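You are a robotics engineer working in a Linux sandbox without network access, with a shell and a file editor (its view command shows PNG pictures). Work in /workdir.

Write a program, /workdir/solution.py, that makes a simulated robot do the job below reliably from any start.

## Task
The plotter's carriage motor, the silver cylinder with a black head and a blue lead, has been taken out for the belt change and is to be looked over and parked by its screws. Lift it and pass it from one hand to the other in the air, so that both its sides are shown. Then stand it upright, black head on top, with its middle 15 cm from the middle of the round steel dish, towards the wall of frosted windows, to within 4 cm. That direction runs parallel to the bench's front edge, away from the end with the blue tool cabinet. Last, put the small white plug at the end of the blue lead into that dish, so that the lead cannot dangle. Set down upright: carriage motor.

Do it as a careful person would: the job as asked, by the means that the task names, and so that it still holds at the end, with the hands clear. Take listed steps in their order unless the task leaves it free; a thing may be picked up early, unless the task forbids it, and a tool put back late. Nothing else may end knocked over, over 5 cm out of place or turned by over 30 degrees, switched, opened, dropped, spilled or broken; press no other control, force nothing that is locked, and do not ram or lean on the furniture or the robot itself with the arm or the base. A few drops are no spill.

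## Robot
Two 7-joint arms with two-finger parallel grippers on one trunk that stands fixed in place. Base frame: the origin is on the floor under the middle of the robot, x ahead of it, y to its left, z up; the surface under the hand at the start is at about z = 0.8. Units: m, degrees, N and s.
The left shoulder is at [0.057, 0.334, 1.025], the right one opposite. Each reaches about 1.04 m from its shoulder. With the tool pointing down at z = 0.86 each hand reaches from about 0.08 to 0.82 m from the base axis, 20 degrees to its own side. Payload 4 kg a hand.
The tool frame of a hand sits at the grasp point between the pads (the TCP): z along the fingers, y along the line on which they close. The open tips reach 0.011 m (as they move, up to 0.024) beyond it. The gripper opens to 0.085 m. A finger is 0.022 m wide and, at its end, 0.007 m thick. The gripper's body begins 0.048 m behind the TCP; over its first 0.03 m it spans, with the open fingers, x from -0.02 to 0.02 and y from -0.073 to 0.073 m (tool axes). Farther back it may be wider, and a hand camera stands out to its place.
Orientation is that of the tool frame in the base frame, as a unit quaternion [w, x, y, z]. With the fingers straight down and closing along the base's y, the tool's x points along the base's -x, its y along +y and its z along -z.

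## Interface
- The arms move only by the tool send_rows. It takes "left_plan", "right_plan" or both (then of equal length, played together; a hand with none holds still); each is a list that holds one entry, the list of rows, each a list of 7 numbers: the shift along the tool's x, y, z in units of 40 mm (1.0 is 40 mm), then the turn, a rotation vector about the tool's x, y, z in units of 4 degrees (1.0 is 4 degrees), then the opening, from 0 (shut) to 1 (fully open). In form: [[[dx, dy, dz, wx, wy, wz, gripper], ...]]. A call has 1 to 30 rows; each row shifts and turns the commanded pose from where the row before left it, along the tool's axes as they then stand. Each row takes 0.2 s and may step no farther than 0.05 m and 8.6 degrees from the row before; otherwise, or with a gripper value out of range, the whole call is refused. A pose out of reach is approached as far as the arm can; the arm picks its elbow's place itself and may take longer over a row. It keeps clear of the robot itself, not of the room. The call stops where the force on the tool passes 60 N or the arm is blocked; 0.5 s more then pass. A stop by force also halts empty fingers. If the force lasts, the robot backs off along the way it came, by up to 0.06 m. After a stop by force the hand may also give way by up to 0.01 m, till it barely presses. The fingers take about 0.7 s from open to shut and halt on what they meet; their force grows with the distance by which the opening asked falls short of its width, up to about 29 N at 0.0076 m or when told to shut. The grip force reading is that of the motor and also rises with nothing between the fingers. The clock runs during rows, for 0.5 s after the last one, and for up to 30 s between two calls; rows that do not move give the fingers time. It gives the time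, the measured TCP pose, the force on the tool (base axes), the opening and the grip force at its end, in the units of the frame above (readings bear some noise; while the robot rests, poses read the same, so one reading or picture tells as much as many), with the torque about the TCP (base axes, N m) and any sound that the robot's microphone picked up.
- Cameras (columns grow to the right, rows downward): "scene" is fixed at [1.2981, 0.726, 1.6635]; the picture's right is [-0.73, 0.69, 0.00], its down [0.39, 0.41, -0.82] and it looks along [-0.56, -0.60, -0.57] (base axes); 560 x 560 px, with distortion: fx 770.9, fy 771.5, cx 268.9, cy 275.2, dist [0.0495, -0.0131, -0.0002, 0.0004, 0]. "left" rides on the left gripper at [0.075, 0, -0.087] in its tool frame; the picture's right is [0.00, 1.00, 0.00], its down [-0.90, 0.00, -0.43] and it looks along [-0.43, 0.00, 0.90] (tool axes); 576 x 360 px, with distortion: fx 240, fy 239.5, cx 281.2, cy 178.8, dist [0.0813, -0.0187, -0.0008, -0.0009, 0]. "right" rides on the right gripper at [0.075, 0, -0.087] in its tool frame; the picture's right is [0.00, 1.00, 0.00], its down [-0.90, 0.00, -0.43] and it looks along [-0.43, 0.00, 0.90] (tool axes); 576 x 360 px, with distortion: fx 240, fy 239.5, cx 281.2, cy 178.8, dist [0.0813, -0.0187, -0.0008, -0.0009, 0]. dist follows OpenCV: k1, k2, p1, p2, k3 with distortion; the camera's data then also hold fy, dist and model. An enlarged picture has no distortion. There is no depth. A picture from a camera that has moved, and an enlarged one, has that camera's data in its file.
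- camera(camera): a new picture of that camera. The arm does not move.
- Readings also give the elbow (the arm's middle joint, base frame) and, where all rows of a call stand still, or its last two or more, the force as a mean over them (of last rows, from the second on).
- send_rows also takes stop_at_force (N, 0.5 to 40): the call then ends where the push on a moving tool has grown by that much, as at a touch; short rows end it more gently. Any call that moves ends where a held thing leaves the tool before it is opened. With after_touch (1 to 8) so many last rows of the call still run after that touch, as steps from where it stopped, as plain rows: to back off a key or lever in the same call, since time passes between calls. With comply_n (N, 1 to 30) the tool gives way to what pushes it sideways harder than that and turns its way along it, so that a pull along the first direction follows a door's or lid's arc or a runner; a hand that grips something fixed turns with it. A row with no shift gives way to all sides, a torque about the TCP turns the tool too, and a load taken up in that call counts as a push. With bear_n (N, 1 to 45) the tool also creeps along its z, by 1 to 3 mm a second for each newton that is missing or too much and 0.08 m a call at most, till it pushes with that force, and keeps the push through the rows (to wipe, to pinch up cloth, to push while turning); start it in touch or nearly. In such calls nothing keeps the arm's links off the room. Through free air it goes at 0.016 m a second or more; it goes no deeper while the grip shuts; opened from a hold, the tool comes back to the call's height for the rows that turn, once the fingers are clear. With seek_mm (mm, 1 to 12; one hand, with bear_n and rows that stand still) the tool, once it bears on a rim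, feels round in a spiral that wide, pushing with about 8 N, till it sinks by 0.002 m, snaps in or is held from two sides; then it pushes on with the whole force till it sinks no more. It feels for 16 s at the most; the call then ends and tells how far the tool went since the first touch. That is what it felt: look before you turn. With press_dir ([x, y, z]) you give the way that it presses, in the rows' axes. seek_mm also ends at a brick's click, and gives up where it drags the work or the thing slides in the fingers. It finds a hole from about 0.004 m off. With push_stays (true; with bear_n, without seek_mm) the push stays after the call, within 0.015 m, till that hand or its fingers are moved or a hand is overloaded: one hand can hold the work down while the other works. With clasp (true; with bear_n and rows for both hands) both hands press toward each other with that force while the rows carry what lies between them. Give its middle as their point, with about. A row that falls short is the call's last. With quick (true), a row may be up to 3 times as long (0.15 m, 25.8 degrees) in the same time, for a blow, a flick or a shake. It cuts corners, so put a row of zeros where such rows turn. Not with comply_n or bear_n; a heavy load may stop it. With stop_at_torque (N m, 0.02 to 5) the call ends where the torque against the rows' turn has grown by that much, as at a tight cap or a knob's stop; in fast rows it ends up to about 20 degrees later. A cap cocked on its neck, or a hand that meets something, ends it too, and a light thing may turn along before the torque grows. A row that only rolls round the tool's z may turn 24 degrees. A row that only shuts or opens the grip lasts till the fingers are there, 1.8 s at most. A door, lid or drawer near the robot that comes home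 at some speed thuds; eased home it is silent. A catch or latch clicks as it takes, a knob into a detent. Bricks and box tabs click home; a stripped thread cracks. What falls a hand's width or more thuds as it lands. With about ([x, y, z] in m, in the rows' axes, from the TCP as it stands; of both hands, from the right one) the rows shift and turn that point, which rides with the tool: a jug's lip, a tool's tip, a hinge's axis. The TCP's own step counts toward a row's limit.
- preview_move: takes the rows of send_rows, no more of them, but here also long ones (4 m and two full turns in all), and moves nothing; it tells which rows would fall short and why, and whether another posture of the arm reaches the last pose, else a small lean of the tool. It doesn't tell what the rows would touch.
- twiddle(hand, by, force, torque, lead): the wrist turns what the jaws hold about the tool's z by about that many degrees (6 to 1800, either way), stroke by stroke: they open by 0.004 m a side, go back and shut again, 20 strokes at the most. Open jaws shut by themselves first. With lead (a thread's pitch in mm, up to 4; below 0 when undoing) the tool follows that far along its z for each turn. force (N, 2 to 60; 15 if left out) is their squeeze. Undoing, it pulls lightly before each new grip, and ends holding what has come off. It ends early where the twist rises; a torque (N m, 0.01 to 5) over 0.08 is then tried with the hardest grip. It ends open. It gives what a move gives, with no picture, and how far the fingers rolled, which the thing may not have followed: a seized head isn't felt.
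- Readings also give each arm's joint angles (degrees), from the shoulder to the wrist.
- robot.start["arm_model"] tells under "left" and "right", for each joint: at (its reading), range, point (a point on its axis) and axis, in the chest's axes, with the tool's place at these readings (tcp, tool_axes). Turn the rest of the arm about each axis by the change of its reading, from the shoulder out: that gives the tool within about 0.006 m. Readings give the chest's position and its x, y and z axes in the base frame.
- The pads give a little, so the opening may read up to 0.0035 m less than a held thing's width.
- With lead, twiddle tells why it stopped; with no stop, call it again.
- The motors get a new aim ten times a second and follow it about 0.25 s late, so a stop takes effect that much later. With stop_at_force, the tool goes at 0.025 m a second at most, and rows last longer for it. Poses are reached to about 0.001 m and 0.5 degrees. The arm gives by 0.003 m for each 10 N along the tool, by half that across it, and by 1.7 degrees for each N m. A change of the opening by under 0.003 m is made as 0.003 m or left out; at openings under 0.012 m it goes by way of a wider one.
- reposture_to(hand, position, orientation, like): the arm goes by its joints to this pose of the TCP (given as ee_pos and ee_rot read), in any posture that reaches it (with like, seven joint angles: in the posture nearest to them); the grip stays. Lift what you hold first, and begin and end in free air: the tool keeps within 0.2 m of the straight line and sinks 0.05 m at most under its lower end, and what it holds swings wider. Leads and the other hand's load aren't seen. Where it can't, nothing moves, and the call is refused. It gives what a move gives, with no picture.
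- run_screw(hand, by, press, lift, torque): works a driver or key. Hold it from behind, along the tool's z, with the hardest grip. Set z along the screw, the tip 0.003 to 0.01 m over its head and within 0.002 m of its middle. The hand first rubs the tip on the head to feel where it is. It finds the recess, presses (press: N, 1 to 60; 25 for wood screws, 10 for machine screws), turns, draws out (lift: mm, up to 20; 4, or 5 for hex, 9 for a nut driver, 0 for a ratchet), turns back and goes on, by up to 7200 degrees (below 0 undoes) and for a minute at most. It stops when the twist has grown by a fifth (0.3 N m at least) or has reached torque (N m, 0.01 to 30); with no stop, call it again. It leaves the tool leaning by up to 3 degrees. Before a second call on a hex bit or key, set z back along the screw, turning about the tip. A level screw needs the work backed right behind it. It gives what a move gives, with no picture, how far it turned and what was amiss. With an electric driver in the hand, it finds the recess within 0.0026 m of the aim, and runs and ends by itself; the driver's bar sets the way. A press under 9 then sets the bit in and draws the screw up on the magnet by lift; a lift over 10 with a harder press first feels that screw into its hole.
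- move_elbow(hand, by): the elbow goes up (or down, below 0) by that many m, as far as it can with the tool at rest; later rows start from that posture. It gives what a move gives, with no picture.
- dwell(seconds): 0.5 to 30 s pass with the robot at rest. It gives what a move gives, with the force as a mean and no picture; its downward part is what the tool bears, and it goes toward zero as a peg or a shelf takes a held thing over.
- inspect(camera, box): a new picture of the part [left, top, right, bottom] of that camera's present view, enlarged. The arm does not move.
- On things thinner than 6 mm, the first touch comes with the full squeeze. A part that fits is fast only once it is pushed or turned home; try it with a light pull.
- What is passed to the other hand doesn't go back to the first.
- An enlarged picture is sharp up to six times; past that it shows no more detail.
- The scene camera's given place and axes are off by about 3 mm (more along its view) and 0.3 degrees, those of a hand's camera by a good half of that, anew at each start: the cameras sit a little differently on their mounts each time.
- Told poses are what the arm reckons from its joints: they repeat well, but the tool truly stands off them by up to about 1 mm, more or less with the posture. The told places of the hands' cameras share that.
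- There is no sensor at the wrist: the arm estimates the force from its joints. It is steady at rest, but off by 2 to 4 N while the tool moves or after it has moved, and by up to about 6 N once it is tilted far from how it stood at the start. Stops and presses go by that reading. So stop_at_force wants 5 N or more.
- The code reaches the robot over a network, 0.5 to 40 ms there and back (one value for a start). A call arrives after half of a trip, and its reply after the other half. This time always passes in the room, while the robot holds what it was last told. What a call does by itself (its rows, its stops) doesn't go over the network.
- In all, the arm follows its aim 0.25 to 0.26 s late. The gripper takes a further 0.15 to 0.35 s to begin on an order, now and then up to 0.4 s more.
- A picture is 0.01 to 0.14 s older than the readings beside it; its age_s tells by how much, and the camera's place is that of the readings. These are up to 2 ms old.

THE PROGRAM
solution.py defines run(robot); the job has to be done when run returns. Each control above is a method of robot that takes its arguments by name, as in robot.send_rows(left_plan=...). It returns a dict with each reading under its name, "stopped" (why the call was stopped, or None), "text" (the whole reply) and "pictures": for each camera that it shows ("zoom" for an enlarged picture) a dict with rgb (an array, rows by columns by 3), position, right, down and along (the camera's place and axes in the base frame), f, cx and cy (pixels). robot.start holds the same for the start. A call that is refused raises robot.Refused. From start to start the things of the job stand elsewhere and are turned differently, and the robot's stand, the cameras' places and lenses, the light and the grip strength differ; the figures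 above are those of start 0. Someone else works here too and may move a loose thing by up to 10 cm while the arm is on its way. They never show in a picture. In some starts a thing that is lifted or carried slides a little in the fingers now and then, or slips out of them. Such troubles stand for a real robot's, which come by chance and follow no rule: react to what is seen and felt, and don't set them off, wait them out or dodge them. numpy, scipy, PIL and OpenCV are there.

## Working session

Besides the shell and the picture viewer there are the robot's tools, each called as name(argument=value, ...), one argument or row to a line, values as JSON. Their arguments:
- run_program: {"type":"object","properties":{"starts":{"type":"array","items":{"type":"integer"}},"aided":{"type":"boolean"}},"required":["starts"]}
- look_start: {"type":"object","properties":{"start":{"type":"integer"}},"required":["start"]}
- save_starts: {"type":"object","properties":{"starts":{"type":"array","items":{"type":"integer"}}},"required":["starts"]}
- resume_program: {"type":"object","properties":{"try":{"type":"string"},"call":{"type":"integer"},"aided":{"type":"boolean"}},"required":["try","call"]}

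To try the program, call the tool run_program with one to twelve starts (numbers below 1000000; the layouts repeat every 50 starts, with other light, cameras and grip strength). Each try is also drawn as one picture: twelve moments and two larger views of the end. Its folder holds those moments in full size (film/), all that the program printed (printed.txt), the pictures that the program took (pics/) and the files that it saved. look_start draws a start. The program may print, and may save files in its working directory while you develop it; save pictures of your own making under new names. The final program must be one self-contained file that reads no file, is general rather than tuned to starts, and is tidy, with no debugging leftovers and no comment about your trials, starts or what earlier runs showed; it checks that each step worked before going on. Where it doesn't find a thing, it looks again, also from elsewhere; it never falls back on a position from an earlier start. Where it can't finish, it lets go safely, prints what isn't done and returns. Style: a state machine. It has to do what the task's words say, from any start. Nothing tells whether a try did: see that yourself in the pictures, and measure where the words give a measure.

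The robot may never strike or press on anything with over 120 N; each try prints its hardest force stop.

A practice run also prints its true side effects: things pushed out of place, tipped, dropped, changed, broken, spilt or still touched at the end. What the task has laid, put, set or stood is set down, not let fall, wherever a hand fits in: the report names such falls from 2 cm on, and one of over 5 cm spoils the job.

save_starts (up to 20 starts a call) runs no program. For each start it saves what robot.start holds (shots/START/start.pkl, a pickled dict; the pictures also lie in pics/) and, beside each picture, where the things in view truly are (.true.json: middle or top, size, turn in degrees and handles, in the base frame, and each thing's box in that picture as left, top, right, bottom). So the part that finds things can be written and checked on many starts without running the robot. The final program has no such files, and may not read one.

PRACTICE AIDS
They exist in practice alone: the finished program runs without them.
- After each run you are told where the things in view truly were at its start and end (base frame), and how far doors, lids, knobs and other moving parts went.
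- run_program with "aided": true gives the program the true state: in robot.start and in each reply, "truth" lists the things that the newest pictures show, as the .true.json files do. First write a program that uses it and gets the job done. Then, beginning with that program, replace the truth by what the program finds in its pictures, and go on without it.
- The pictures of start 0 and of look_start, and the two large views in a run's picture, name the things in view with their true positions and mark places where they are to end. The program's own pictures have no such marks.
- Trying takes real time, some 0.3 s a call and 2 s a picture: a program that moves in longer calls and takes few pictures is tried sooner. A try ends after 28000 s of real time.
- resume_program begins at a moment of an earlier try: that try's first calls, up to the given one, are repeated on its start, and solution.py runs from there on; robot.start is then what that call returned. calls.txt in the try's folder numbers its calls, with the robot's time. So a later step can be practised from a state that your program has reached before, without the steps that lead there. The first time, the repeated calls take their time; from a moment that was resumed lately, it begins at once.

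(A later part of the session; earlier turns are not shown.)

run_program(
  starts=[13,14,16,17,18,19,20,21],
  aided=true,
)

```text
start 13: the program ran to its end; ended at 769 s after 411 calls; force stops 0; side effects: none; picture: runs/012_start13/film.png
truly, at the start (base frame, m): carriage motor middle [0.677, 0.002, 0.859], turned -2.0 degrees; service bench top [0.72, -0.03, 0.8], turned -90.0 degrees; motor lead plug middle [0.749, 0.075, 0.806], turned 90.0 degrees; steel parts dish middle [0.58, -0.18, 0.813], turned -90.0 degrees; rear mount screw middle [0.653, 0.019, 0.908], turned -2.0 degrees; left mount screw middle [0.644, -0.017, 0.908], turned -2.0 degrees; motor pulley middle [0.666, -0.012, 0.92], turned to -0.0 degrees (shut 0.0, open 360.0); tension spring middle [0.692, 0.04, 0.912], turned -2.0 degrees; right mount screw middle [0.684, -0.006, 0.908], turned -2.0 degrees; cover screw middle [0.57, -0.183, 0.807], turned -135.0 degrees; cover screw middle [0.589, -0.158, 0.807], turned -130.0 degrees; cover screw middle [0.59, -0.199, 0.807], turned 100.0 degrees; motor lead middle [0.717, 0.022, 0.803]; sponge middle [0.735, 0.25, 0.816]; middle bench drawer middle [0.56, -0.03, 0.691], slid to 0.0 (shut 0.0, open 0.33)
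truly, at the end (base frame, m): carriage motor middle [0.677, 0.002, 0.859], turned -2.0 degrees; service bench top [0.72, -0.03, 0.8], turned -90.0 degrees; motor lead plug middle [0.749, 0.075, 0.806], turned 90.0 degrees; steel parts dish middle [0.58, -0.18, 0.813], turned -90.0 degrees; star screwdriver middle [0.534, -0.45, 0.813], turned -90.0 degrees; felt oiler middle [0.678, -0.505, 0.807], turned -87.0 degrees
truly, parts that move: motor pulley turns from 0 (shut) to 360 (open) degrees: -0 at the start, -0 to -0 on the way, -0 at the end; middle bench drawer slides from 0 (shut) to 330 (open) mm: 0 at the start, 0 to 0 on the way, 0 at the end; volts dial turns from 0 (shut) to 240 (open) degrees: 0 at the start, 0 to 0 on the way, 0 at the end; tester power switch turns from -12 (shut) to 12 (open) degrees: -12 at the start, -12 to -12 on the way, -12 at the end
Not done: passing the motor from one hand to the other
Not done: standing the motor beside the dish
Not done: putting the plug into the dish
s fm s fm s fm s fm s fm s fm s fm s fm s fm s fm s fm s fm f t768

start 14: the program ran to its end; ended at 296 s after 173 calls; force stops 0; side effects: none; picture: runs/012_start14/film.png
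truly, at the start (base frame, m): carriage motor middle [0.793, -0.017, 0.859], turned 75.0 degrees; service bench top [0.72, 0.02, 0.8], turned -90.0 degrees; motor lead plug middle [0.749, 0.125, 0.806], turned 90.0 degrees; steel parts dish middle [0.58, -0.13, 0.813], turned -90.0 degrees; cover screw middle [0.57, -0.133, 0.807], turned -135.0 degrees; cover screw middle [0.59, -0.149, 0.807], turned 100.0 degrees; cover screw middle [0.589, -0.108, 0.807], turned -130.0 degrees; star screwdriver middle [0.534, -0.4, 0.813], turned -90.0 degrees; foam swab middle [0.695, -0.292, 0.806], turned -87.0 degrees; rear mount screw middle [0.771, -0.036, 0.908], turned 75.0 degrees
truly, at the end (base frame, m): carriage motor middle [0.574, 0.014, 0.859], turned 151.0 degrees; service bench top [0.72, 0.02, 0.8], turned -90.0 degrees; motor lead plug middle [0.567, -0.108, 0.812], turned -43.0 degrees; steel parts dish middle [0.58, -0.13, 0.813], turned -90.0 degrees; star screwdriver middle [0.534, -0.4, 0.813], turned -90.0 degrees
truly, parts that move: motor pulley turns from 0 (shut) to 360 (open) degrees: -0 at the start, -0 to -0 on the way, -0 at the end; volts dial turns from 0 (shut) to 240 (open) degrees: 0 at the start, 0 to 0 on the way, 0 at the end; middle bench drawer slides from 0 (shut) to 330 (open) mm: 0 at the start, 0 to 0 on the way, 0 at the end; right bench drawer slides from 0 (shut) to 330 (open) mm: 0 at the start, 0 to 0 on the way, 0 at the end; tester power switch turns from -12 (shut) to 12 (open) degrees: -12 at the start, -12 to -12 on the way, -12 at the end; left bench drawer slides from 0 (shut) to 330 (open) mm: 0 at the start, 0 to 0 on the way, 0 at the end
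s fm cm pm sm s fp s fp lp s f t296

start 16: the program ran to its end; ended at 266 s after 149 calls; force stops 0; side effects: none; picture: runs/012_start16/film.png
truly, at the start (base frame, m): carriage motor middle [0.659, -0.023, 0.859], turned 70.0 degrees; service bench top [0.67, 0.02, 0.8], turned -90.0 degrees; motor lead plug middle [0.759, -0.203, 0.806], turned -110.0 degrees; steel parts dish middle [0.53, -0.13, 0.813], turned -90.0 degrees; star screwdriver middle [0.484, -0.4, 0.813], turned -90.0 degrees; tension spring middle [0.627, 0.003, 0.912], turned 70.0 degrees; cover screw middle [0.54, -0.149, 0.807], turned 100.0 degrees; cover screw middle [0.52, -0.133, 0.807], turned -135.0 degrees; foam swab middle [0.645, -0.292, 0.806], turned -87.0 degrees; rear mount screw middle [0.635, -0.04, 0.908], turned 70.0 degrees; cover screw middle [0.539, -0.108, 0.807], turned -130.0 degrees; felt oiler middle [0.628, -0.455, 0.807], turned -87.0 degrees; right mount screw middle [0.669, -0.018, 0.908], turned 70.0 degrees; motor pulley middle [0.669, -0.037, 0.92], turned to -0.0 degrees (shut 0.0, open 360.0); left mount screw middle [0.667, -0.06, 0.908], turned 70.0 degrees; motor lead middle [0.655, -0.143, 0.803]
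truly, at the end (base frame, m): carriage motor middle [0.534, 0.012, 0.859], turned -3.0 degrees; service bench top [0.67, 0.02, 0.8], turned -90.0 degrees; motor lead plug middle [0.518, -0.107, 0.813], turned -54.0 degrees; steel parts dish middle [0.53, -0.13, 0.813], turned -90.0 degrees; star screwdriver middle [0.484, -0.4, 0.813], turned -90.0 degrees; felt oiler middle [0.628, -0.455, 0.807], turned -87.0 degrees
truly, parts that move: motor pulley turns from 0 (shut) to 360 (open) degrees: -0 at the start, -0 to -0 on the way, -0 at the end; right bench drawer slides from 0 (shut) to 330 (open) mm: 0 at the start, 0 to 0 on the way, 0 at the end; volts dial turns from 0 (shut) to 240 (open) degrees: 0 at the start, 0 to 0 on the way, 0 at the end; tester power switch turns from -12 (shut) to 12 (open) degrees: -12 at the start, -12 to -12 on the way, -12 at the end; middle bench drawer slides from 0 (shut) to 330 (open) mm: 0 at the start, 0 to 0 on the way, 0 at the end; left bench drawer slides from 0 (shut) to 330 (open) mm: 0 at the start, 0 to 0 on the way, 0 at the end
s fm cm pm sm s fp lp s f t266

start 17: the program ran to its end; ended at 519 s after 301 calls; force stops 0; side effects: none; picture: runs/012_start17/film.png
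truly, at the start (base frame, m): carriage motor middle [0.794, -0.049, 0.859], turned 173.0 degrees; service bench top [0.72, 0.07, 0.8], turned -90.0 degrees; motor lead plug middle [0.948, 0.089, 0.806], turned -7.0 degrees; steel parts dish middle [0.58, -0.08, 0.813], turned -90.0 degrees; cover screw middle [0.57, -0.083, 0.807], turned -135.0 degrees; cover screw middle [0.59, -0.099, 0.807], turned 100.0 degrees; star screwdriver middle [0.534, -0.35, 0.813], turned -90.0 degrees; cover screw middle [0.589, -0.058, 0.807], turned -130.0 degrees; sponge middle [0.735, 0.35, 0.816]; foam swab middle [0.695, -0.242, 0.806], turned -87.0 degrees; tension spring middle [0.776, -0.085, 0.912], turned 173.0 degrees; middle bench drawer middle [0.56, 0.07, 0.691], slid to 0.0 (shut 0.0, open 0.33); left bench drawer middle [0.56, 0.491, 0.691], slid to 0.0 (shut 0.0, open 0.33); felt oiler middle [0.678, -0.405, 0.807], turned -87.0 degrees; right mount screw middle [0.787, -0.04, 0.908], turned 173.0 degrees; right bench drawer middle [0.56, -0.351, 0.691], slid to 0.0 (shut 0.0, open 0.33)
truly, at the end (base frame, m): carriage motor middle [0.57, 0.065, 0.859], turned 149.0 degrees; service bench top [0.72, 0.07, 0.8], turned -90.0 degrees; motor lead plug middle [0.605, -0.079, 0.815], turned -129.0 degrees; steel parts dish middle [0.58, -0.08, 0.813], turned -90.0 degrees; star screwdriver middle [0.534, -0.35, 0.813], turned -90.0 degrees
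truly, parts that move: middle bench drawer slides from 0 (shut) to 330 (open) mm: 0 at the start, 0 to 0 on the way, 0 at the end; left bench drawer slides from 0 (shut) to 330 (open) mm: 0 at the start, 0 to 0 on the way, 0 at the end; right bench drawer slides from 0 (shut) to 330 (open) mm: 0 at the start, 0 to 0 on the way, 0 at the end; motor pulley turns from 0 (shut) to 360 (open) degrees: -0 at the start, -0 to -0 on the way, 0 at the end; volts dial turns from 0 (shut) to 240 (open) degrees: 0 at the start, 0 to 0 on the way, 0 at the end; tester power switch turns from -12 (shut) to 12 (open) degrees: -12 at the start, -12 to -12 on the way, -12 at the end
s fm cm sm s fm cm sm s fm cm sm s fm cm pm sm s fp lp s f t519

start 18: the program ran to its end; ended at 275 s after 151 calls; force stops 0; side effects: none; picture: runs/012_start18/film.png
truly, at the start (base frame, m): carriage motor middle [0.73, -0.031, 0.859], turned -58.0 degrees; service bench top [0.72, 0.07, 0.8], turned -90.0 degrees; motor lead plug middle [0.527, 0.001, 0.806], turned 122.0 degrees; steel parts dish middle [0.58, -0.08, 0.813], turned -90.0 degrees; cover screw middle [0.57, -0.083, 0.807], turned -135.0 degrees; motor lead middle [0.639, 0.046, 0.803]; cover screw middle [0.59, -0.099, 0.807], turned 100.0 degrees; left mount screw middle [0.696, -0.015, 0.908], turned -58.0 degrees; cover screw middle [0.589, -0.058, 0.807], turned -130.0 degrees; rear mount screw middle [0.731, -0.002, 0.908], turned -58.0 degrees; motor pulley middle [0.712, -0.03, 0.92], turned to -0.0 degrees (shut 0.0, open 360.0); right mount screw middle [0.728, -0.042, 0.908], turned -58.0 degrees; star screwdriver middle [0.534, -0.35, 0.813], turned -90.0 degrees; sponge middle [0.735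, 0.35, 0.816]; tension spring middle [0.77, -0.022, 0.912], turned -58.0 degrees; middle bench drawer middle [0.56, 0.07, 0.691], slid to 0.0 (shut 0.0, open 0.33)
truly, at the end (base frame, m): carriage motor middle [0.584, 0.075, 0.859], turned -14.0 degrees; service bench top [0.72, 0.07, 0.8], turned -90.0 degrees; motor lead plug middle [0.571, -0.06, 0.817], turned -151.0 degrees; steel parts dish middle [0.58, -0.08, 0.813], turned -90.0 degrees; star screwdriver middle [0.534, -0.35, 0.813], turned -90.0 degrees
truly, parts that move: motor pulley turns from 0 (shut) to 360 (open) degrees: -0 at the start, -0 to -0 on the way, -0 at the end; middle bench drawer slides from 0 (shut) to 330 (open) mm: 0 at the start, 0 to 0 on the way, 0 at the end; volts dial turns from 0 (shut) to 240 (open) degrees: 0 at the start, 0 to 0 on the way, 0 at the end; tester power switch turns from -12 (shut) to 12 (open) degrees: -12 at the start, -12 to -12 on the way, -12 at the end; left bench drawer slides from 0 (shut) to 330 (open) mm: 0 at the start, 0 to 0 on the way, 0 at the end
s fm cm pm sm s fp lp s f t275

start 19: the program ran to its end; ended at 257 s after 148 calls; force stops 0; side effects: none; picture: runs/012_start19/film.png
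truly, at the start (base frame, m): carriage motor middle [0.836, 0.03, 0.859], turned 129.0 degrees; service bench top [0.77, 0.02, 0.8], turned -90.0 degrees; motor lead plug middle [1.042, 0.024, 0.806], turned -51.0 degrees; steel parts dish middle [0.63, -0.13, 0.813], turned -90.0 degrees; cover screw middle [0.62, -0.133, 0.807], turned -135.0 degrees; cover screw middle [0.639, -0.108, 0.807], turned -130.0 degrees; cover screw middle [0.64, -0.149, 0.807], turned 100.0 degrees; tension spring middle [0.798, 0.016, 0.912], turned 129.0 degrees
truly, at the end (base frame, m): carriage motor middle [0.621, 0.018, 0.859], turned 148.0 degrees; service bench top [0.77, 0.02, 0.8], turned -90.0 degrees; motor lead plug middle [0.655, -0.137, 0.812], turned -126.0 degrees; steel parts dish middle [0.63, -0.13, 0.813], turned -90.0 degrees; star screwdriver middle [0.584, -0.4, 0.813], turned -90.0 degrees
truly, parts that move: motor pulley turns from 0 (shut) to 360 (open) degrees: -0 at the start, -0 to -0 on the way, 0 at the end; volts dial turns from 0 (shut) to 240 (open) degrees: 0 at the start, 0 to 0 on the way, 0 at the end; tester power switch turns from -12 (shut) to 12 (open) degrees: -12 at the start, -12 to -12 on the way, -12 at the end; middle bench drawer slides from 0 (shut) to 330 (open) mm: 0 at the start, 0 to 0 on the way, 0 at the end; right bench drawer slides from 0 (shut) to 330 (open) mm: 0 at the start, 0 to 0 on the way, 0 at the end; left bench drawer slides from 0 (shut) to 330 (open) mm: 0 at the start, 0 to 0 on the way, 0 at the end
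s fm cm pm sm s fp lp s f t257

start 20: the program ran to its end; ended at 256 s after 150 calls; force stops 0; side effects: none; picture: runs/012_start20/film.png
truly, at the start (base frame, m): carriage motor middle [0.652, -0.079, 0.859], turned -102.0 degrees; service bench top [0.67, 0.02, 0.8], turned -90.0 degrees; motor lead plug middle [0.528, 0.085, 0.806], turned 78.0 degrees; steel parts dish middle [0.53, -0.13, 0.813], turned -90.0 degrees; left mount screw middle [0.638, -0.043, 0.908], turned -102.0 degrees; motor pulley middle [0.64, -0.066, 0.92], turned to -0.0 degrees (shut 0.0, open 360.0); right mount screw middle [0.643, -0.085, 0.908], turned -102.0 degrees; rear mount screw middle [0.673, -0.059, 0.908], turned -102.0 degrees; motor lead middle [0.64, 0.04, 0.803]; cover screw middle [0.52, -0.133, 0.807], turned -135.0 degrees; cover screw middle [0.54, -0.149, 0.807], turned 100.0 degrees; tension spring middle [0.687, -0.1, 0.912], turned -102.0 degrees; cover screw middle [0.539, -0.108, 0.807], turned -130.0 degrees; sponge middle [0.685, 0.3, 0.816]; middle bench drawer middle [0.51, 0.02, 0.691], slid to 0.0 (shut 0.0, open 0.33); star screwdriver middle [0.484, -0.4, 0.813], turned -90.0 degrees
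truly, at the end (base frame, m): carriage motor middle [0.523, 0.018, 0.859], turned 149.0 degrees; service bench top [0.67, 0.02, 0.8], turned -90.0 degrees; motor lead plug middle [0.557, -0.131, 0.814], turned -151.0 degrees; steel parts dish middle [0.53, -0.13, 0.813], turned -90.0 degrees; star screwdriver middle [0.484, -0.4, 0.813], turned -90.0 degrees; felt oiler middle [0.628, -0.455, 0.807], turned -87.0 degrees
truly, parts that move: motor pulley turns from 0 (shut) to 360 (open) degrees: -0 at the start, -0 to -0 on the way, -0 at the end; middle bench drawer slides from 0 (shut) to 330 (open) mm: 0 at the start, 0 to 0 on the way, 0 at the end; volts dial turns from 0 (shut) to 240 (open) degrees: 0 at the start, 0 to 0 on the way, 0 at the end; tester power switch turns from -12 (shut) to 12 (open) degrees: -12 at the start, -12 to -12 on the way, -12 at the end; right bench drawer slides from 0 (shut) to 330 (open) mm: 0 at the start, 0 to 0 on the way, 0 at the end
s fm cm pm sm s fp lp s f t256

start 21: the program ran to its end; ended at 479 s after 319 calls; force stops 0; side effects: none; picture: runs/012_start21/film.png
truly, at the start (base frame, m): carriage motor middle [0.729, -0.049, 0.859], turned 175.0 degrees; service bench top [0.72, 0.07, 0.8], turned -90.0 degrees; motor lead plug middle [0.878, 0.093, 0.806], turned -7.0 degrees; steel parts dish middle [0.58, -0.08, 0.813], turned -90.0 degrees; cover screw middle [0.57, -0.083, 0.807], turned -135.0 degrees; cover screw middle [0.59, -0.099, 0.807], turned 100.0 degrees; cover screw middle [0.589, -0.058, 0.807], turned -130.0 degrees; tension spring middle [0.712, -0.086, 0.912], turned 175.0 degrees; motor pulley middle [0.74, -0.036, 0.92], turned to 0.0 degrees (shut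 0.0, open 360.0); star screwdriver middle [0.534, -0.35, 0.813], turned -90.0 degrees; rear mount screw middle [0.751, -0.068, 0.908], turned 175.0 degrees; left mount screw middle [0.763, -0.032, 0.908], turned 175.0 degrees; foam swab middle [0.695, -0.242, 0.806], turned -87.0 degrees; felt oiler middle [0.678, -0.405, 0.807], turned -87.0 degrees
truly, at the end (base frame, m): carriage motor middle [0.572, 0.069, 0.859], turned 148.0 degrees; service bench top [0.72, 0.07, 0.8], turned -90.0 degrees; motor lead plug middle [0.572, -0.06, 0.814], turned -144.0 degrees; steel parts dish middle [0.58, -0.08, 0.813], turned -90.0 degrees; star screwdriver middle [0.534, -0.35, 0.813], turned -90.0 degrees
truly, parts that move: motor pulley turns from 0 (shut) to 360 (open) degrees: 0 at the start, 0 to 0 on the way, 0 at the end; volts dial turns from 0 (shut) to 240 (open) degrees: 0 at the start, 0 to 0 on the way, 0 at the end; middle bench drawer slides from 0 (shut) to 330 (open) mm: 0 at the start, 0 to 0 on the way, 0 at the end; tester power switch turns from -12 (shut) to 12 (open) degrees: -12 at the start, -12 to -12 on the way, -12 at the end; right bench drawer slides from 0 (shut) to 330 (open) mm: 0 at the start, 0 to 0 on the way, 0 at the end
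s fm cm pm sm s fp lp s s s fm cm sm s fp lp s f t479
```

```bash
cd /workdir && ls && wc -l parts/*.py && cat parts/50_job.py
```

```text
dev
parts
pics
runs
shots
solution.py
start0
view
  206 parts/10_geometry.py
  139 parts/20_robot.py
   92 parts/30_views.py
   83 parts/32_fitting.py
   39 parts/33_eyes.py
  163 parts/35_finding.py
  223 parts/40_planning.py
  403 parts/50_job.py
 1348 total


# ------------------------------------------------------------------------------------------ job

SAFE_Z = 1.08
PARK = {hand: shift(0.40, SIDE[hand] * 0.48, 1.16) @ aim(-SIDE[hand] * 45, 34) for hand in HANDS}
MOTOR_SEEN, DISH_SEEN, PLUG_SEEN = 0.25, 0.25, 0.3     # the least scores of fits that are believed


class Arms:
    """The moves that the steps of the job are made of."""

    def __init__(self, rig, eyes):
        self.rig, self.eyes = rig, eyes

    def rise(self, hand):
        tool = self.rig.tool(hand)
        if tool[2, 3] < SAFE_Z - 0.01:
            self.rig.move(hand, raised(tool, SAFE_Z - tool[2, 3]))

    def travel(self, hand, goal, joints=None):
        """Take an empty hand over everything on the bench to the goal. Returns whether it got there."""
        if self.rig.at(hand, goal):
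            return True
        self.rise(hand)
        chain, above = self.rig.chains[hand], raised(goal, max(0.0, SAFE_Z - goal[2, 3]))
        postures, _ = chain.solve([above]) if joints is None else chain.track(above[None], joints[None], 20)
        if not self.rig.reposture(hand, above, postures[0]):
            self.rig.move(hand, above)
        if self.rig.at(hand, above, 0.05, 10) and not self.rig.at(hand, goal):
            self.rig.move(hand, goal, 0.1)
        return self.rig.at(hand, goal)

    def park(self, *hands):
        for hand in hands:
            self.travel(hand, PARK[hand])
            if self.rig.openings[hand] < 1:
                self.rig.grip(hand, FULL_OPENING)

    def overview(self, variation):
        """Wide views of the whole bench, from the fixed camera and from three places of each hand."""
        self.park(*HANDS)
        views = [self.eyes.wide(camera) for camera in ("scene", *HANDS)]
        for x in (0.70, 0.48):
            self.rig.move_both({hand: shift(x + 0.03 * variation, SIDE[hand] * (0.17 + 0.05 * abs(variation)), 1.15)
                                @ aim(-SIDE[hand] * 12, 58) for hand in HANDS}, 0.2)
            views += [self.eyes.wide(hand) for hand in HANDS]
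        return views

    def watch(self, point, radius, variation):
        """Enlarged views of the point from both sides."""
        goals = {}
        for hand in HANDS:
            azimuth = -SIDE[hand] * 52 + 14 * variation
            eye = point - 0.47 * (aim(azimuth, 60)[:3, 2])
            goals[hand] = shift(*eye) @ aim(azimuth, 48) @ shift(*-self.eyes.mounts[hand][:3, 3])
        self.rig.move_both(goals, 0.2)
        return [self.eyes.close_up(hand, point, radius) for hand in HANDS]

    def approach(self, pick, thing, locate, looks):
        """Come in along the grip's way, with a look at some of its steps.

        locate gives the thing's pose from an earlier one, or None if it is no longer there.
        Returns the thing's pose; if it has gone or something is in the way, backs out and returns None.
        """
        hand, grip = pick.hand, pick.grip
        for index, step in enumerate(grip.way):
            goal = thing @ grip.hold @ step
            last = index == len(grip.way) - 1
            self.rig.move(hand, goal, 0.025 if last else 0.08, **{"stop_at_force": 8} if last else {})
            seen = locate(thing) if index in looks else thing
            if seen is None or not self.rig.at(hand, goal, 0.006):
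                self.back_out(pick, thing)
                return None
            thing = seen if index < len(grip.way) - 2 else thing
        return thing

    def back_out(self, pick, thing):
        """Leave by the way that the hand came, from wherever it has got to."""
        way = [thing @ pick.grip.hold @ step for step in pick.grip.way]
        reached = np.argmin([apart(self.rig.tool(pick.hand), tool)[0] for tool in way])
        for tool in reversed(way[:reached]):
            self.rig.move(pick.hand, tool, 0.08)

    def holds(self, hand, least, most):
        return least < self.rig.width(hand) < most

    def lower(self, hand, height):
        """Go down until what the hand holds touches, which is expected with the tool at this height."""
        for _ in range(4):
            tool = self.rig.tool(hand)
            stopped = self.rig.move(hand, raised(tool, min(height - tool[2, 3], 0) - 0.012), 0.025, stop_at_force=5)
            now = self.rig.tool(hand)[2, 3]
            if stopped and (now < height + 0.003 or tool[2, 3] - now < 0.0015):
                return True
        return False

    def let_go(self, hand, motor):
        """Ease the fingers off the motor and draw the hand away."""
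        width, hold = self.rig.width(hand), inverse(motor) @ self.rig.tool(hand)
        self.rig.grip(hand, *(width + more for more in (0.002, 0.002, 0.002, 0.008, 0.014, 0.02)))
        self.rig.move(hand, motor @ way_out(hold)[-1], 0.06)


class State(enum.Enum):
    SURVEY = enum.auto()
    FETCH_MOTOR = enum.auto()
    CARRY_MOTOR = enum.auto()
    PASS_MOTOR = enum.auto()
    STAND_MOTOR = enum.auto()
    FETCH_PLUG = enum.auto()
    LAY_PLUG = enum.auto()
    FINISH = enum.auto()


class Job:
    """The state machine. Each state is a method of its name that returns the next state.

    Whatever goes wrong leads back to SURVEY, which looks at the bench afresh and decides what is left to do.
    """

    MOST_VISITS = 12

    def __init__(self, robot):
        self.rig = Rig(robot)
        self.eyes = Eyes(self.rig)
        self.arms, self.planner = Arms(self.rig, self.eyes), Planner(self.rig.chains)
        self.visits = Counter()
        self.motor = self.dish = self.plug = None       # poses, as last seen
        self.hand = self.hold = None                    # the hand that holds something, and its pose on that thing
        self.receiver = None                            # the hand to which the motor has been passed
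        self.route = None                               # the route last taken with the motor in hand
        self.places = None                              # free places in the dish, in its frame
        self.plug_tries = 0                             # since the lead was last laid out
        self.parked = self.plug_in_dish = False

    def run(self):
        state = State.SURVEY
        while state is not None:
            self.visits[state] += 1
            if self.visits[state] > self.MOST_VISITS:
                state = State.FINISH
            try:
                state = getattr(self, state.name.lower())()
            except self.rig.robot.Refused as refusal:
                print("Refused:", refusal)
                state = None if state is State.FINISH else State.FINISH if self.hand else State.SURVEY

    # ------------------------------------------------------------------------------- looking

    def set_dish(self, dish):
        self.dish = dish
        self.planner.spot = dish[:3, 3] + PARKING_DISTANCE * self.planner.bench.leftward
        self.planner.bench.things["dish"] = carry(dish, DISH_SKIN)

    def find_dish(self, views, variation):
        for candidate in sorted(dish_candidates(views), key=lambda fit: -fit.score)[:2]:
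            close = self.arms.watch(carry(candidate.pose, (0, 0, 0.02)), 0.09, variation)
            fit = fit_dish(close, candidate.pose)
            if fit.score > DISH_SEEN:
                return fit.pose, close
        return None, []

    def find_motor(self, views, variation):
        for candidate in sorted(motor_candidates(views), key=lambda fit: -fit.score)[:2]:
            close = self.arms.watch(carry(candidate.pose, (0, 0, 0.07)), 0.11, variation)
            upright = best_of([fit_standing_motor(close, candidate.pose), fit_any_yaw(close, candidate.pose)])
            leaning = refine(close, MOTOR_PARTS, upright.pose, (0.004, 0.004, 0.001, 4, 4, 3))
            fit = leaning if leaning.score > upright.score + 0.04 and lean(leaning.pose) > 3 else upright
            if fit.score > MOTOR_SEEN:
                return fit.pose
        return None

    def find_plug(self, views, variation):
        for point in plug_candidates(views, self.motor, self.dish):
            fit = fit_plug(self.arms.watch(point, 0.06, variation), point)
            if fit.score > PLUG_SEEN:
                return fit.pose
        return None

    def relocate_motor(self, hand, motor):
        fit = fit_standing_motor([self.eyes.close_up(hand, carry(motor, (0, 0, 0.07)), 0.11)], motor, 0.005, 5)
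        distance, angle = apart(fit.pose, motor)
        return fit.pose if fit.score > MOTOR_SEEN and distance < 0.012 and angle < 10 else None

    def relocate_plug(self, hand, plug):
        fit = fit_plug([self.eyes.close_up(hand, plug[:3, 3], 0.05)], plug[:3, 3])
        distance, angle = apart(fit.pose, plug)
        return fit.pose if fit.score > PLUG_SEEN and distance < 0.012 and angle < 25 else None

    def relocate_dish(self):
        """Follow the dish if it has been moved since the survey."""
        views = [self.eyes.wide(camera) for camera in ("scene", *HANDS)]
        fit = best_of(fit for fit in dish_candidates(views) if 0.015 < apart(fit.pose, self.dish)[0] < 0.15)
        if fit.score > max(DISH_SEEN, fit_dish(views, self.dish, 0.002).score + 0.12):
            self.set_dish(fit.pose)

    def held_motor(self):
        return self.rig.tool(self.hand) @ inverse(self.hold)

    def holds_motor(self):
        return self.arms.holds(self.hand, 0.04, 0.07)

    def refit_hold(self, *earlier):
        """Look how the motor sits in the hand. Returns the other hand's view of it."""
        tool, middle = self.rig.tool(self.hand), carry(self.held_motor(), (0, 0, 0.07))
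        other = self.eyes.close_up(OTHER[self.hand], middle, 0.12)
        fit = fit_held_motor([self.eyes.close_up(self.hand, middle, 0.12), other, *earlier], tool, self.hold)
        if fit.score > MOTOR_SEEN:
            self.hold = inverse(fit.pose) @ tool
        return other

    def lost(self):
        """The hand is empty after all."""
        self.hand = None
        self.rig.call("dwell", seconds=1.0)
        return State.SURVEY

    # -------------------------------------------------------------------------------- states

    def survey(self):
        """Find everything and decide what is to be done next."""
        variation = (0, 0, 1, -1)[self.visits[State.SURVEY] % 4]
        views = self.arms.overview(variation)
        self.planner.bench = bench = Bench(views)
        dish, dish_views = self.find_dish(views, variation)
        self.motor = self.find_motor(views, variation)
        if dish is None or self.motor is None:
            return State.SURVEY
        self.set_dish(dish)
        bench.forget(dish[None, :3, 3], DISH_RADIUS + 0.03)
        bench.forget(carry(self.motor, MOTOR_SKIN), 0.04)
        off_by = np.linalg.norm((standing_at(self.planner.spot, yaw(self.motor)) - self.motor)[:2, 3])
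        self.parked = self.receiver is not None and off_by < 0.022 and lean(self.motor) < 3
        if not self.parked:
            return State.FETCH_MOTOR
        self.places = carry(inverse(dish), [*free_places(dish_views, dish), dish[:3, 3]])
        self.plug = self.find_plug(views, variation)
        self.plug_in_dish = self.plug is None and lead_in_dish(dish_views, dish)
        if self.plug_in_dish:
            return State.FINISH
        self.plug_tries += 1
        if self.plug_tries > 3:
            return State.FETCH_MOTOR
        return State.SURVEY if self.plug is None else State.FETCH_PLUG

    def fetch_motor(self):
        """Take the motor by its can and lift it."""
        self.planner.bench.things.pop("motor", None)
        self.route, self.parked, self.plug_tries = None, False, 0
        hands = [self.receiver] if self.receiver else HANDS
        pick = self.planner.motor_pick(hands, self.motor, self.receiver is None)
        pick = pick or self.planner.motor_pick(hands, self.motor, False)
        if pick is None:
            return State.SURVEY
        hand = pick.hand
        self.arms.park(OTHER[hand])
        if not self.arms.travel(hand, self.motor @ pick.grip.hold @ pick.grip.way[0], pick.joints):
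            return State.SURVEY
        motor = self.arms.approach(pick, self.motor, lambda known: self.relocate_motor(hand, known), range(5))
        if motor is None:
            return State.SURVEY
        self.hand, self.hold = hand, inverse(motor) @ self.rig.tool(hand)
        self.rig.grip(hand, 0)
        if not self.holds_motor():
            self.rig.grip(hand, FULL_OPENING)
            self.arms.back_out(pick, motor)
            return self.lost()
        self.rig.move(hand, raised(self.rig.tool(hand), CARRY_HEIGHT), 0.08)
        return State.CARRY_MOTOR

    def carry_motor(self):
        """Hang the lead clear of the bench, lay it out and bring the motor over its place."""
        if not self.holds_motor():
            return self.lost()
        self.refit_hold()
        state = self.hand, self.hold, self.held_motor(), self.rig.joints(self.hand), self.route and self.route.lay
        self.route = self.receiver is None and self.planner.route_to_pass(*state) or self.planner.route_to_stand(*state)
        if self.route is None:
            return State.STAND_MOTOR
        for motor in self.route.path:
            self.rig.move(self.hand, motor @ self.hold, 0.1)
            if not self.holds_motor():
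                return self.lost()
        return State.PASS_MOTOR if self.route.handover else State.STAND_MOTOR

    def pass_motor(self):
        """The other hand takes the head; only then does the first let go of the can."""
        pick, giver = self.route.handover, self.hand
        side_view = self.refit_hold()
        motor = self.held_motor()
        if apart(motor, self.route.path[-1])[1] > 10 or np.isinf(sharing_cost(self.hold, pick.grip)):
            return State.CARRY_MOTOR

        def locate(known):
            self.refit_hold(side_view)
            distance, angle = apart(self.held_motor(), known)
            return self.held_motor() if self.holds_motor() and distance < 0.012 and angle < 8 else None

        beside = shift(0, SIDE[pick.hand] * 0.10, 0.04) @ motor @ pick.grip.hold @ pick.grip.way[0]
        if self.arms.travel(pick.hand, beside, pick.joints):
            motor = self.arms.approach(pick, motor, locate, (0, 2))
            if motor is not None and abs(self.rig.grip(pick.hand, 0) - HEAD_WIDTH) < 0.005:
                motor = self.held_motor()
                self.receiver = self.hand = pick.hand
                self.hold = inverse(motor) @ self.rig.tool(pick.hand)
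                self.arms.let_go(giver, motor)
                self.arms.park(giver)
                return State.STAND_MOTOR
        self.rig.grip(pick.hand, FULL_OPENING)
        self.arms.back_out(pick, self.held_motor())
        self.arms.park(pick.hand)
        return State.CARRY_MOTOR

    def stand_motor(self):
        """Set the motor down upright: at its place if there is a route, else wherever there is room."""
        hand = self.hand
        if not self.holds_motor():
            return self.lost()
        self.refit_hold()
        self.relocate_dish()
        state = hand, self.hold, self.held_motor(), self.rig.joints(hand)
        trip = self.route and self.planner.stand(*state, self.route.lay) or self.planner.put_down(*state)
        if trip is None:
            return State.FINISH
        for index, motor in enumerate(trip.path[:-1]):
            self.rig.move(hand, motor @ self.hold, 0.06)
            if not self.holds_motor():
                return self.lost()
            if index == 0:
                self.refit_hold()
                if apart(self.hold, state[1])[0] > 0.008:
                    return State.STAND_MOTOR
        if not self.arms.lower(hand, (trip.path[-1] @ self.hold)[2, 3]):
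            return State.FINISH
        self.arms.let_go(hand, self.held_motor())
        self.hand = None
        return State.SURVEY

    def fetch_plug(self):
        """Take the plug by its sides and lift it."""
        self.planner.bench.things["motor"] = carry(self.motor, MOTOR_SKIN)
        self.planner.bench.forget(self.plug[None, :3, 3], 0.035)
        pick = self.planner.plug_pick(self.plug, self.motor, self.dish, self.receiver)
        if pick is None:
            return State.FETCH_MOTOR
        hand = pick.hand
        self.arms.park(OTHER[hand])
        self.rig.grip(hand, PLUG_OPENING)
        if not self.arms.travel(hand, self.plug @ pick.grip.hold @ pick.grip.way[0], pick.joints):
            return State.SURVEY
        plug = self.arms.approach(pick, self.plug, lambda known: self.relocate_plug(hand, known), (0, 2))
        if plug is None:
            return State.SURVEY
        self.hand, self.hold, self.plug = hand, pick.grip.hold, plug
        self.rig.grip(hand, 0)
        if not self.holds_plug():
            self.rig.grip(hand, PLUG_OPENING)
            return self.lost()
        self.rig.move(hand, raised(self.rig.tool(hand), PLUG_HEIGHT), 0.06)
        return State.LAY_PLUG

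    def holds_plug(self):
        return self.arms.holds(self.hand, 0.007, 0.023)

    def lay_plug(self):
        """Carry the plug round to the dish and lay it on a free part of the floor."""
        hand = self.hand
        self.relocate_dish()
        trip = self.planner.plug_trip(hand, self.hold, self.plug, self.rig.joints(hand), self.motor,
                                      carry(self.dish, self.places))
        if trip is None:
            return State.FINISH
        for tool in trip.path[:-1]:
            self.rig.move(hand, tool, 0.08)
            if not self.holds_plug():
                return self.lost()
        self.rig.move(hand, trip.path[-1], 0.025, stop_at_force=6)
        self.rig.grip(hand, *np.linspace(self.rig.width(hand) + 0.004, self.rig.width(hand) + 0.009, 3))
        self.rig.move(hand, trip.path[-2], 0.05)
        self.hand = None
        return State.SURVEY

    def finish(self):
        """Let go of whatever is still held, take the hands away and tell what is not done."""
        if self.hand is not None and self.holds_motor():
            self.route = None
            self.stand_motor()
        if self.hand is not None:
            self.arms.lower(self.hand, BENCH_Z)
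            self.rig.grip(self.hand, *np.linspace(self.rig.width(self.hand), FULL_OPENING, 12))
            self.rig.move(self.hand, self.rig.tool(self.hand) @ shift(z=-0.1), 0.06)
        self.arms.park(*HANDS)
        for done, step in ((self.receiver, "passing the motor from one hand to the other"),
                           (self.parked, "standing the motor beside the dish"),
                           (self.plug_in_dish, "putting the plug into the dish")):
            if not done:
                print("Not done:", step)
        return None


def run(robot):
    Job(robot).run()
```

```bash
cd /workdir && cat parts/40_planning.py
```

```text
# ------------------------------------------------------------------------------------- planning

Grip = namedtuple("Grip", "cost hold way")            # a tool pose on a thing, and the offsets that lead in to it
Pick = namedtuple("Pick", "cost hand grip joints")
Lay = namedtuple("Lay", "plug_bearing final_yaw")     # where the lead is laid out, and the yaw that suits it
Route = namedtuple("Route", "cost lay path handover")  # path: poses of the motor; handover: the other hand's Pick
Trip = namedtuple("Trip", "cost path")                # path: poses of the tool

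STRAIGHT_WAY = [shift(z=-back) for back in (0.10, 0.07, 0.045, 0.02, 0.0)]
FLAT_WAY = [shift(up, 0, -back) for up, back in ((0.11, 0.18), (0.05, 0.13), (0.005, 0.08), (0, 0.04), (0, 0))]
STEEP_WAY = [shift(up, 0, -back) for up, back in ((0.11, 0.16), (0.06, 0.11), (0.03, 0.07), (0.008, 0.035), (0, 0))]
CAN_STYLES = ((0.044, 12, 0.012), (0.036, 18, 0.008), (0.032, 27, 0.006))    # height, pitch, distance from the axis
HEAD_AZIMUTH = 62
LAYS = (Lay(-10, 135), Lay(112, -10))
CARRY_HEIGHT, HANG_HEIGHT, TOUCH_HEIGHT = 0.10, 0.33, 0.24
PLUG_DISTANCE, PLUG_HEIGHT = 0.195, 0.045


def crowding(room):
    """The cost of passing something with this much room."""
    return np.inf if room < 0.004 else 2 * max(0.0, 1 - room / 0.012) ** 2


def ranked(options):
    return sorted((option for option in options if option and np.isfinite(option.cost)), key=lambda option: option.cost)


def cheapest(options):
    return next(iter(ranked(options)), None)


def motor_grip(hold, way, extra=0.0):
    room = min(OPEN_HAND.clearance([hold @ step for step in subdivide(way, 2)], MOTOR_SKIN),
               1.0 if on_head(hold) else CAN_HAND.clearance([hold], HEAD_SKIN))
    return Grip(crowding(room) + extra, hold, way)


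def can_grips():
    """Grips on the can from the side, with the camera towards the head."""
    return ranked(motor_grip(shift(z=height) @ aim(azimuth, pitch) @ shift(z=-depth), way)
                  for height, pitch, depth in CAN_STYLES for azimuth in range(0, 360, 10)
                  for way in (STEEP_WAY, FLAT_WAY))


def head_grips():
    """Grips on the head from above, across the two sides that its bracket leaves free."""
    return ranked(motor_grip(shift(z=height) @ aim(HEAD_AZIMUTH, pitch, camera_up), STRAIGHT_WAY, extra)
                  for height, extra in ((0.097, 0), (0.102, 1)) for camera_up in (False, True) for pitch in (90, 78, 102))


def plug_grips():
    """Grips across the plug, upright or leaning along it, with the finger tips just off the bench."""
    grips = []
    for pitch in (90, 75, 60, 48):
        sine, cosine = np.sin(np.radians(pitch)), np.cos(np.radians(pitch))
        low = tip_reach(PLUG_WIDTH) * sine + 0.011 * cosine
        grips += [Grip((90 - pitch) / 60, shift(*-heading(azimuth) * 0.8 * (low - 0.006) * cosine / sine)
                       @ raised(aim(azimuth, pitch, camera_up), low + 0.002), STRAIGHT_WAY)
                  for azimuth in (0, 180) for camera_up in (True, False)]
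    return grips


def way_out(hold):
    """Tool poses, in the motor's frame, by which the opened hand leaves it."""
    return [hold, raised(hold, 0.07) if on_head(hold) else shift(*-0.10 * heading(bearing(hold[:3, 2]))) @ hold]


def sharing_cost(giving, grip):
    """The cost of one hand coming in to the head while the other holds the can and then leaves it."""
    giver = carry(giving, CAN_HAND.skin)
    return grip.cost + crowding(0.002 + min(
        OPEN_HAND.clearance([grip.hold @ step for step in grip.way[1:]], giver),
        HEAD_HAND.clearance([grip.hold], giver),
        OPEN_HAND.clearance(subdivide(way_out(giving), 2), carry(grip.hold, HEAD_HAND.skin))))


def lead_cost(lay, turned):
    """The cost of a yaw at which the lead would have to pass under the can to reach the plug."""
    return (wrap(lay.plug_bearing - turned - 165) / 75) ** 4


def standing_at(spot, turned):
    """The upright pose that has the spot midway between the motor's shaft and its middle."""
    return on_bench(spot) @ turn(z=turned) @ shift(*-MOTOR_MIDDLE[:2] / 2)


class Planner:
    """Chooses hands, grips and paths, by reach and by the room they leave."""

    def __init__(self, chains):
        self.chains, self.bench, self.spot = chains, None, None
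        self.can_grips, self.head_grips, self.plug_grips = can_grips(), head_grips(), plug_grips()

    def strains(self, hand, paths, joints):
        return self.chains[hand].follow(paths, np.tile(joints, (len(paths), 1))) if paths else []

    def awkwardness(self, hand, tool):
        """A mild cost for fingers that do not point away from the shoulder."""
        outward = heading(bearing(tool[:3, 3] - self.chains[hand].shoulder))
        return 0.6 * (np.linalg.norm(tool[:2, 2]) - tool[:3, 2] @ outward)

    def picks(self, hand, grips, thing, shape):
        """The ways to take hold of a thing at this pose and lift it, cheapest first."""
        paths = [[thing @ grip.hold @ step for step in grip.way] for grip in grips]
        joints, strains = self.chains[hand].solve([path[-1] for path in paths])
        strains = np.maximum(strains, self.chains[hand].follow([[raised(path[-1], 0.06), *path[::-1]] for path in paths],
                                                               joints))
        return ranked(Pick(strain + grip.cost + self.awkwardness(hand, path[-1])
                           + self.bench.hindrance(shape, subdivide(path, 2)), hand, grip, posture)
                      for grip, path, posture, strain in zip(grips, paths, joints, strains) if np.isfinite(strain))

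    def landing(self, hand, hold, motor, joints, ends):
        """The best way to one of the ends, each a cost, a pose and the bearing from which to come in low."""
        trips = []
        for cost, end, side in ends:
            run_up = shift(*0.03 * heading(side)) @ end
            trips.append(Trip(cost, [raised(run_up, 0.06), raised(run_up, 0.025), raised(end, 0.02), end]))
        paths = [[*subdivide([motor @ hold, trip.path[0] @ hold], 4)[1:], *(trip.path[-1] @ tool for tool in way_out(hold))]
                 for trip in trips]
        trips = ranked(trip._replace(cost=trip.cost + strain) for trip, strain in zip(trips, self.strains(hand, paths, joints)))
        return cheapest(trip._replace(cost=trip.cost + self.bench.hindrance(OPEN_HAND, [trip.path[-1] @ tool for tool in way_out(hold)]))
                        for trip in trips[:60])

    def stand(self, hand, hold, motor, joints, lay):
        """The best way to stand the held motor at the spot."""
        return self.landing(hand, hold, motor, joints, [
            (lead_cost(lay, turned) + (wrap(turned - lay.final_yaw) / 60) ** 2, standing_at(self.spot, turned), lay.plug_bearing)
            for turned in range(0, 360, 15) if lead_cost(lay, turned) < 6])

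    def put_down(self, hand, hold, motor, joints):
        """The best way to stand the held motor on any free place near it."""
        places = [on_bench(motor[:3, 3] + (x, y, 0)) for x in (-0.08, 0, 0.08, 0.16) for y in (-0.16, -0.08, 0, 0.08, 0.16)]
        places = [place for place in places + [on_bench(self.spot)] if self.bench.is_free(place[:3, 3], 0.085)]
        return self.landing(hand, hold, motor, joints, [
            (6 * apart(place, motor)[0] + abs(turned) / 90, place @ turn(z=yaw(motor) + turned), yaw(motor) + turned + 180)
            for place in places for turned in range(-75, 76, 25)])

    def routes(self, hand, hold, motor, joints, laid, endings):
        """Routes that end in the air near the spot. Unless the lead is laid, they first hang it and lay it out.

        An ending is a distance from the spot towards the plug and a tilt towards the other arm.
        """
        across = heading(bearing(self.chains[OTHER[hand]].shoulder - self.spot) + 90)
        top = raised(motor, BENCH_Z + HANG_HEIGHT - motor[2, 3])
        routes = []
        for lay, turned in itertools.product([laid] if laid else LAYS, range(0, 360, 15)):
            outward = heading(lay.plug_bearing)
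            over = on_bench(self.spot + PLUG_DISTANCE * outward) @ turn(z=turned) @ shift(*-2 * LEAD_EXIT[:2])
            hang = [] if laid else [top, raised(over, HANG_HEIGHT), raised(over, TOUCH_HEIGHT)]
            swing = apart(motor, over)[1]
            for distance, tilt in endings if lead_cost(lay, turned) < 4 and swing < 150 else []:
                end = raised(on_bench(self.spot + distance * outward), CARRY_HEIGHT) @ turn(*tilt * across) @ turn(z=turned)
                cost = lead_cost(lay, turned) + tilt / 60 + swing / 200 + self.awkwardness(hand, end @ hold)
                routes.append(Route(cost, lay, [*hang, end], None))
        paths = [[step @ hold for step in subdivide([motor, *route.path], 2)] + [route.path[-1] @ way_out(hold)[-1]]
                 for route in routes]
        return ranked(route._replace(cost=route.cost + strain)
                      for route, strain in zip(routes, self.strains(hand, paths, joints)))

    def route_to_pass(self, giver, hold, motor, joints, laid=None):
        """The best route to a place where the other hand can take the head and from where it can stand the motor."""
        taker, options = OTHER[giver], []
        grips = ranked(grip._replace(cost=sharing_cost(hold, grip)) for grip in self.head_grips)[:6]
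        routes = self.routes(giver, hold, motor, joints, laid, ((0.05, 0), (0, 0), (0.03, 12), (0, 22)))[:40] if grips else []
        for grip in grips if routes else []:
            postures, strains = self.chains[taker].solve([route.path[-1] @ grip.hold @ grip.way[0] for route in routes])
            offers = ranked(route._replace(cost=route.cost + grip.cost + strain, handover=Pick(0, taker, grip, posture))
                            for route, posture, strain in zip(routes, postures, strains))
            for offer in offers[:2]:
                stand = self.stand(taker, grip.hold, offer.path[-1], offer.handover.joints, offer.lay)
                options.append(stand and offer._replace(cost=offer.cost + stand.cost))
        return cheapest(options)

    def route_to_stand(self, hand, hold, motor, joints, laid=None):
        """The best route after which the same hand can stand the motor."""
        options = []
        for route in self.routes(hand, hold, motor, joints, laid, ((0.05, 0),))[:4]:
            posture = self.chains[hand].track((route.path[-1] @ hold)[None], joints[None], 30)[0][0]
            stand = self.stand(hand, hold, route.path[-1], posture, route.lay)
            options.append(stand and route._replace(cost=route.cost + stand.cost))
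        return cheapest(options)

    def motor_pick(self, hands, motor, to_pass):
        """The best pick of the motor from which a route goes on."""
        find_route, candidates, options = self.route_to_pass if to_pass else self.route_to_stand, [], []
        for hand in hands:
            picks = self.picks(hand, self.can_grips, motor, OPEN_HAND)[:30]
            if to_pass:
                picks = ranked(pick._replace(cost=pick.cost + min(sharing_cost(pick.grip.hold, grip)
                                                                  for grip in self.head_grips)) for pick in picks)
            candidates += picks[:8]
        for pick in ranked(candidates):
            if not options or pick.cost + 0.8 < cheapest(options).cost:
                route = find_route(pick.hand, pick.grip.hold, motor, pick.joints)
                options += [pick._replace(cost=pick.cost + route.cost)] if route else []
        return cheapest(options)

    def plug_trip(self, hand, hold, plug, joints, motor, places):
        """The best way to carry the plug to one of the places, round the side of the motor that the lead is on."""
        trips, shares = [], np.linspace(0, 1, 7)
        for rank, place in enumerate(places):
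            ends = [point - motor[:3, 3] for point in (plug[:3, 3], place)]
            angles = np.linspace(*[(bearing(end) - yaw(motor) - 10) % 360 + yaw(motor) + 10 for end in ends], len(shares))
            radii = np.linspace(*[np.linalg.norm(end[:2]) for end in ends], len(shares))
            radii[1:-1] = np.maximum(radii[1:-1], 0.13)
            for turned in range(-180, 181, 20):
                path = [raised(on_bench(motor[:3, 3] + radius * heading(angle)), PLUG_HEIGHT) @ turn(z=yaw(plug) + share * turned) @ hold
                        for share, angle, radius in zip(shares, angles, radii)]
                cost = 0.4 * rank + (wrap(yaw(plug) + turned - angles[-1]) / 90) ** 2 + abs(turned) / 360
                trips.append(Trip(cost, [*path, raised(path[-1], DISH_FLOOR + 0.008 - PLUG_HEIGHT)]))
        strains = self.strains(hand, [trip.path for trip in trips], joints)
        trips = ranked(trip._replace(cost=trip.cost + strain) for trip, strain in zip(trips, strains))
        return cheapest(trip._replace(cost=trip.cost + self.bench.hindrance(LAYING_HAND, trip.path)) for trip in trips[:30])

    def plug_pick(self, plug, motor, dish, preferred):
        """The best pick of the plug from which it can be carried to the dish."""
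        options = []
        for pick in [pick for hand in HANDS for pick in self.picks(hand, self.plug_grips, plug, PLUG_HAND)[:4]]:
            trip = self.plug_trip(pick.hand, pick.grip.hold, plug, pick.joints, motor, [dish[:3, 3]])
            options.append(trip and pick._replace(cost=pick.cost + trip.cost + (pick.hand != preferred)))
        return cheapest(options)
```

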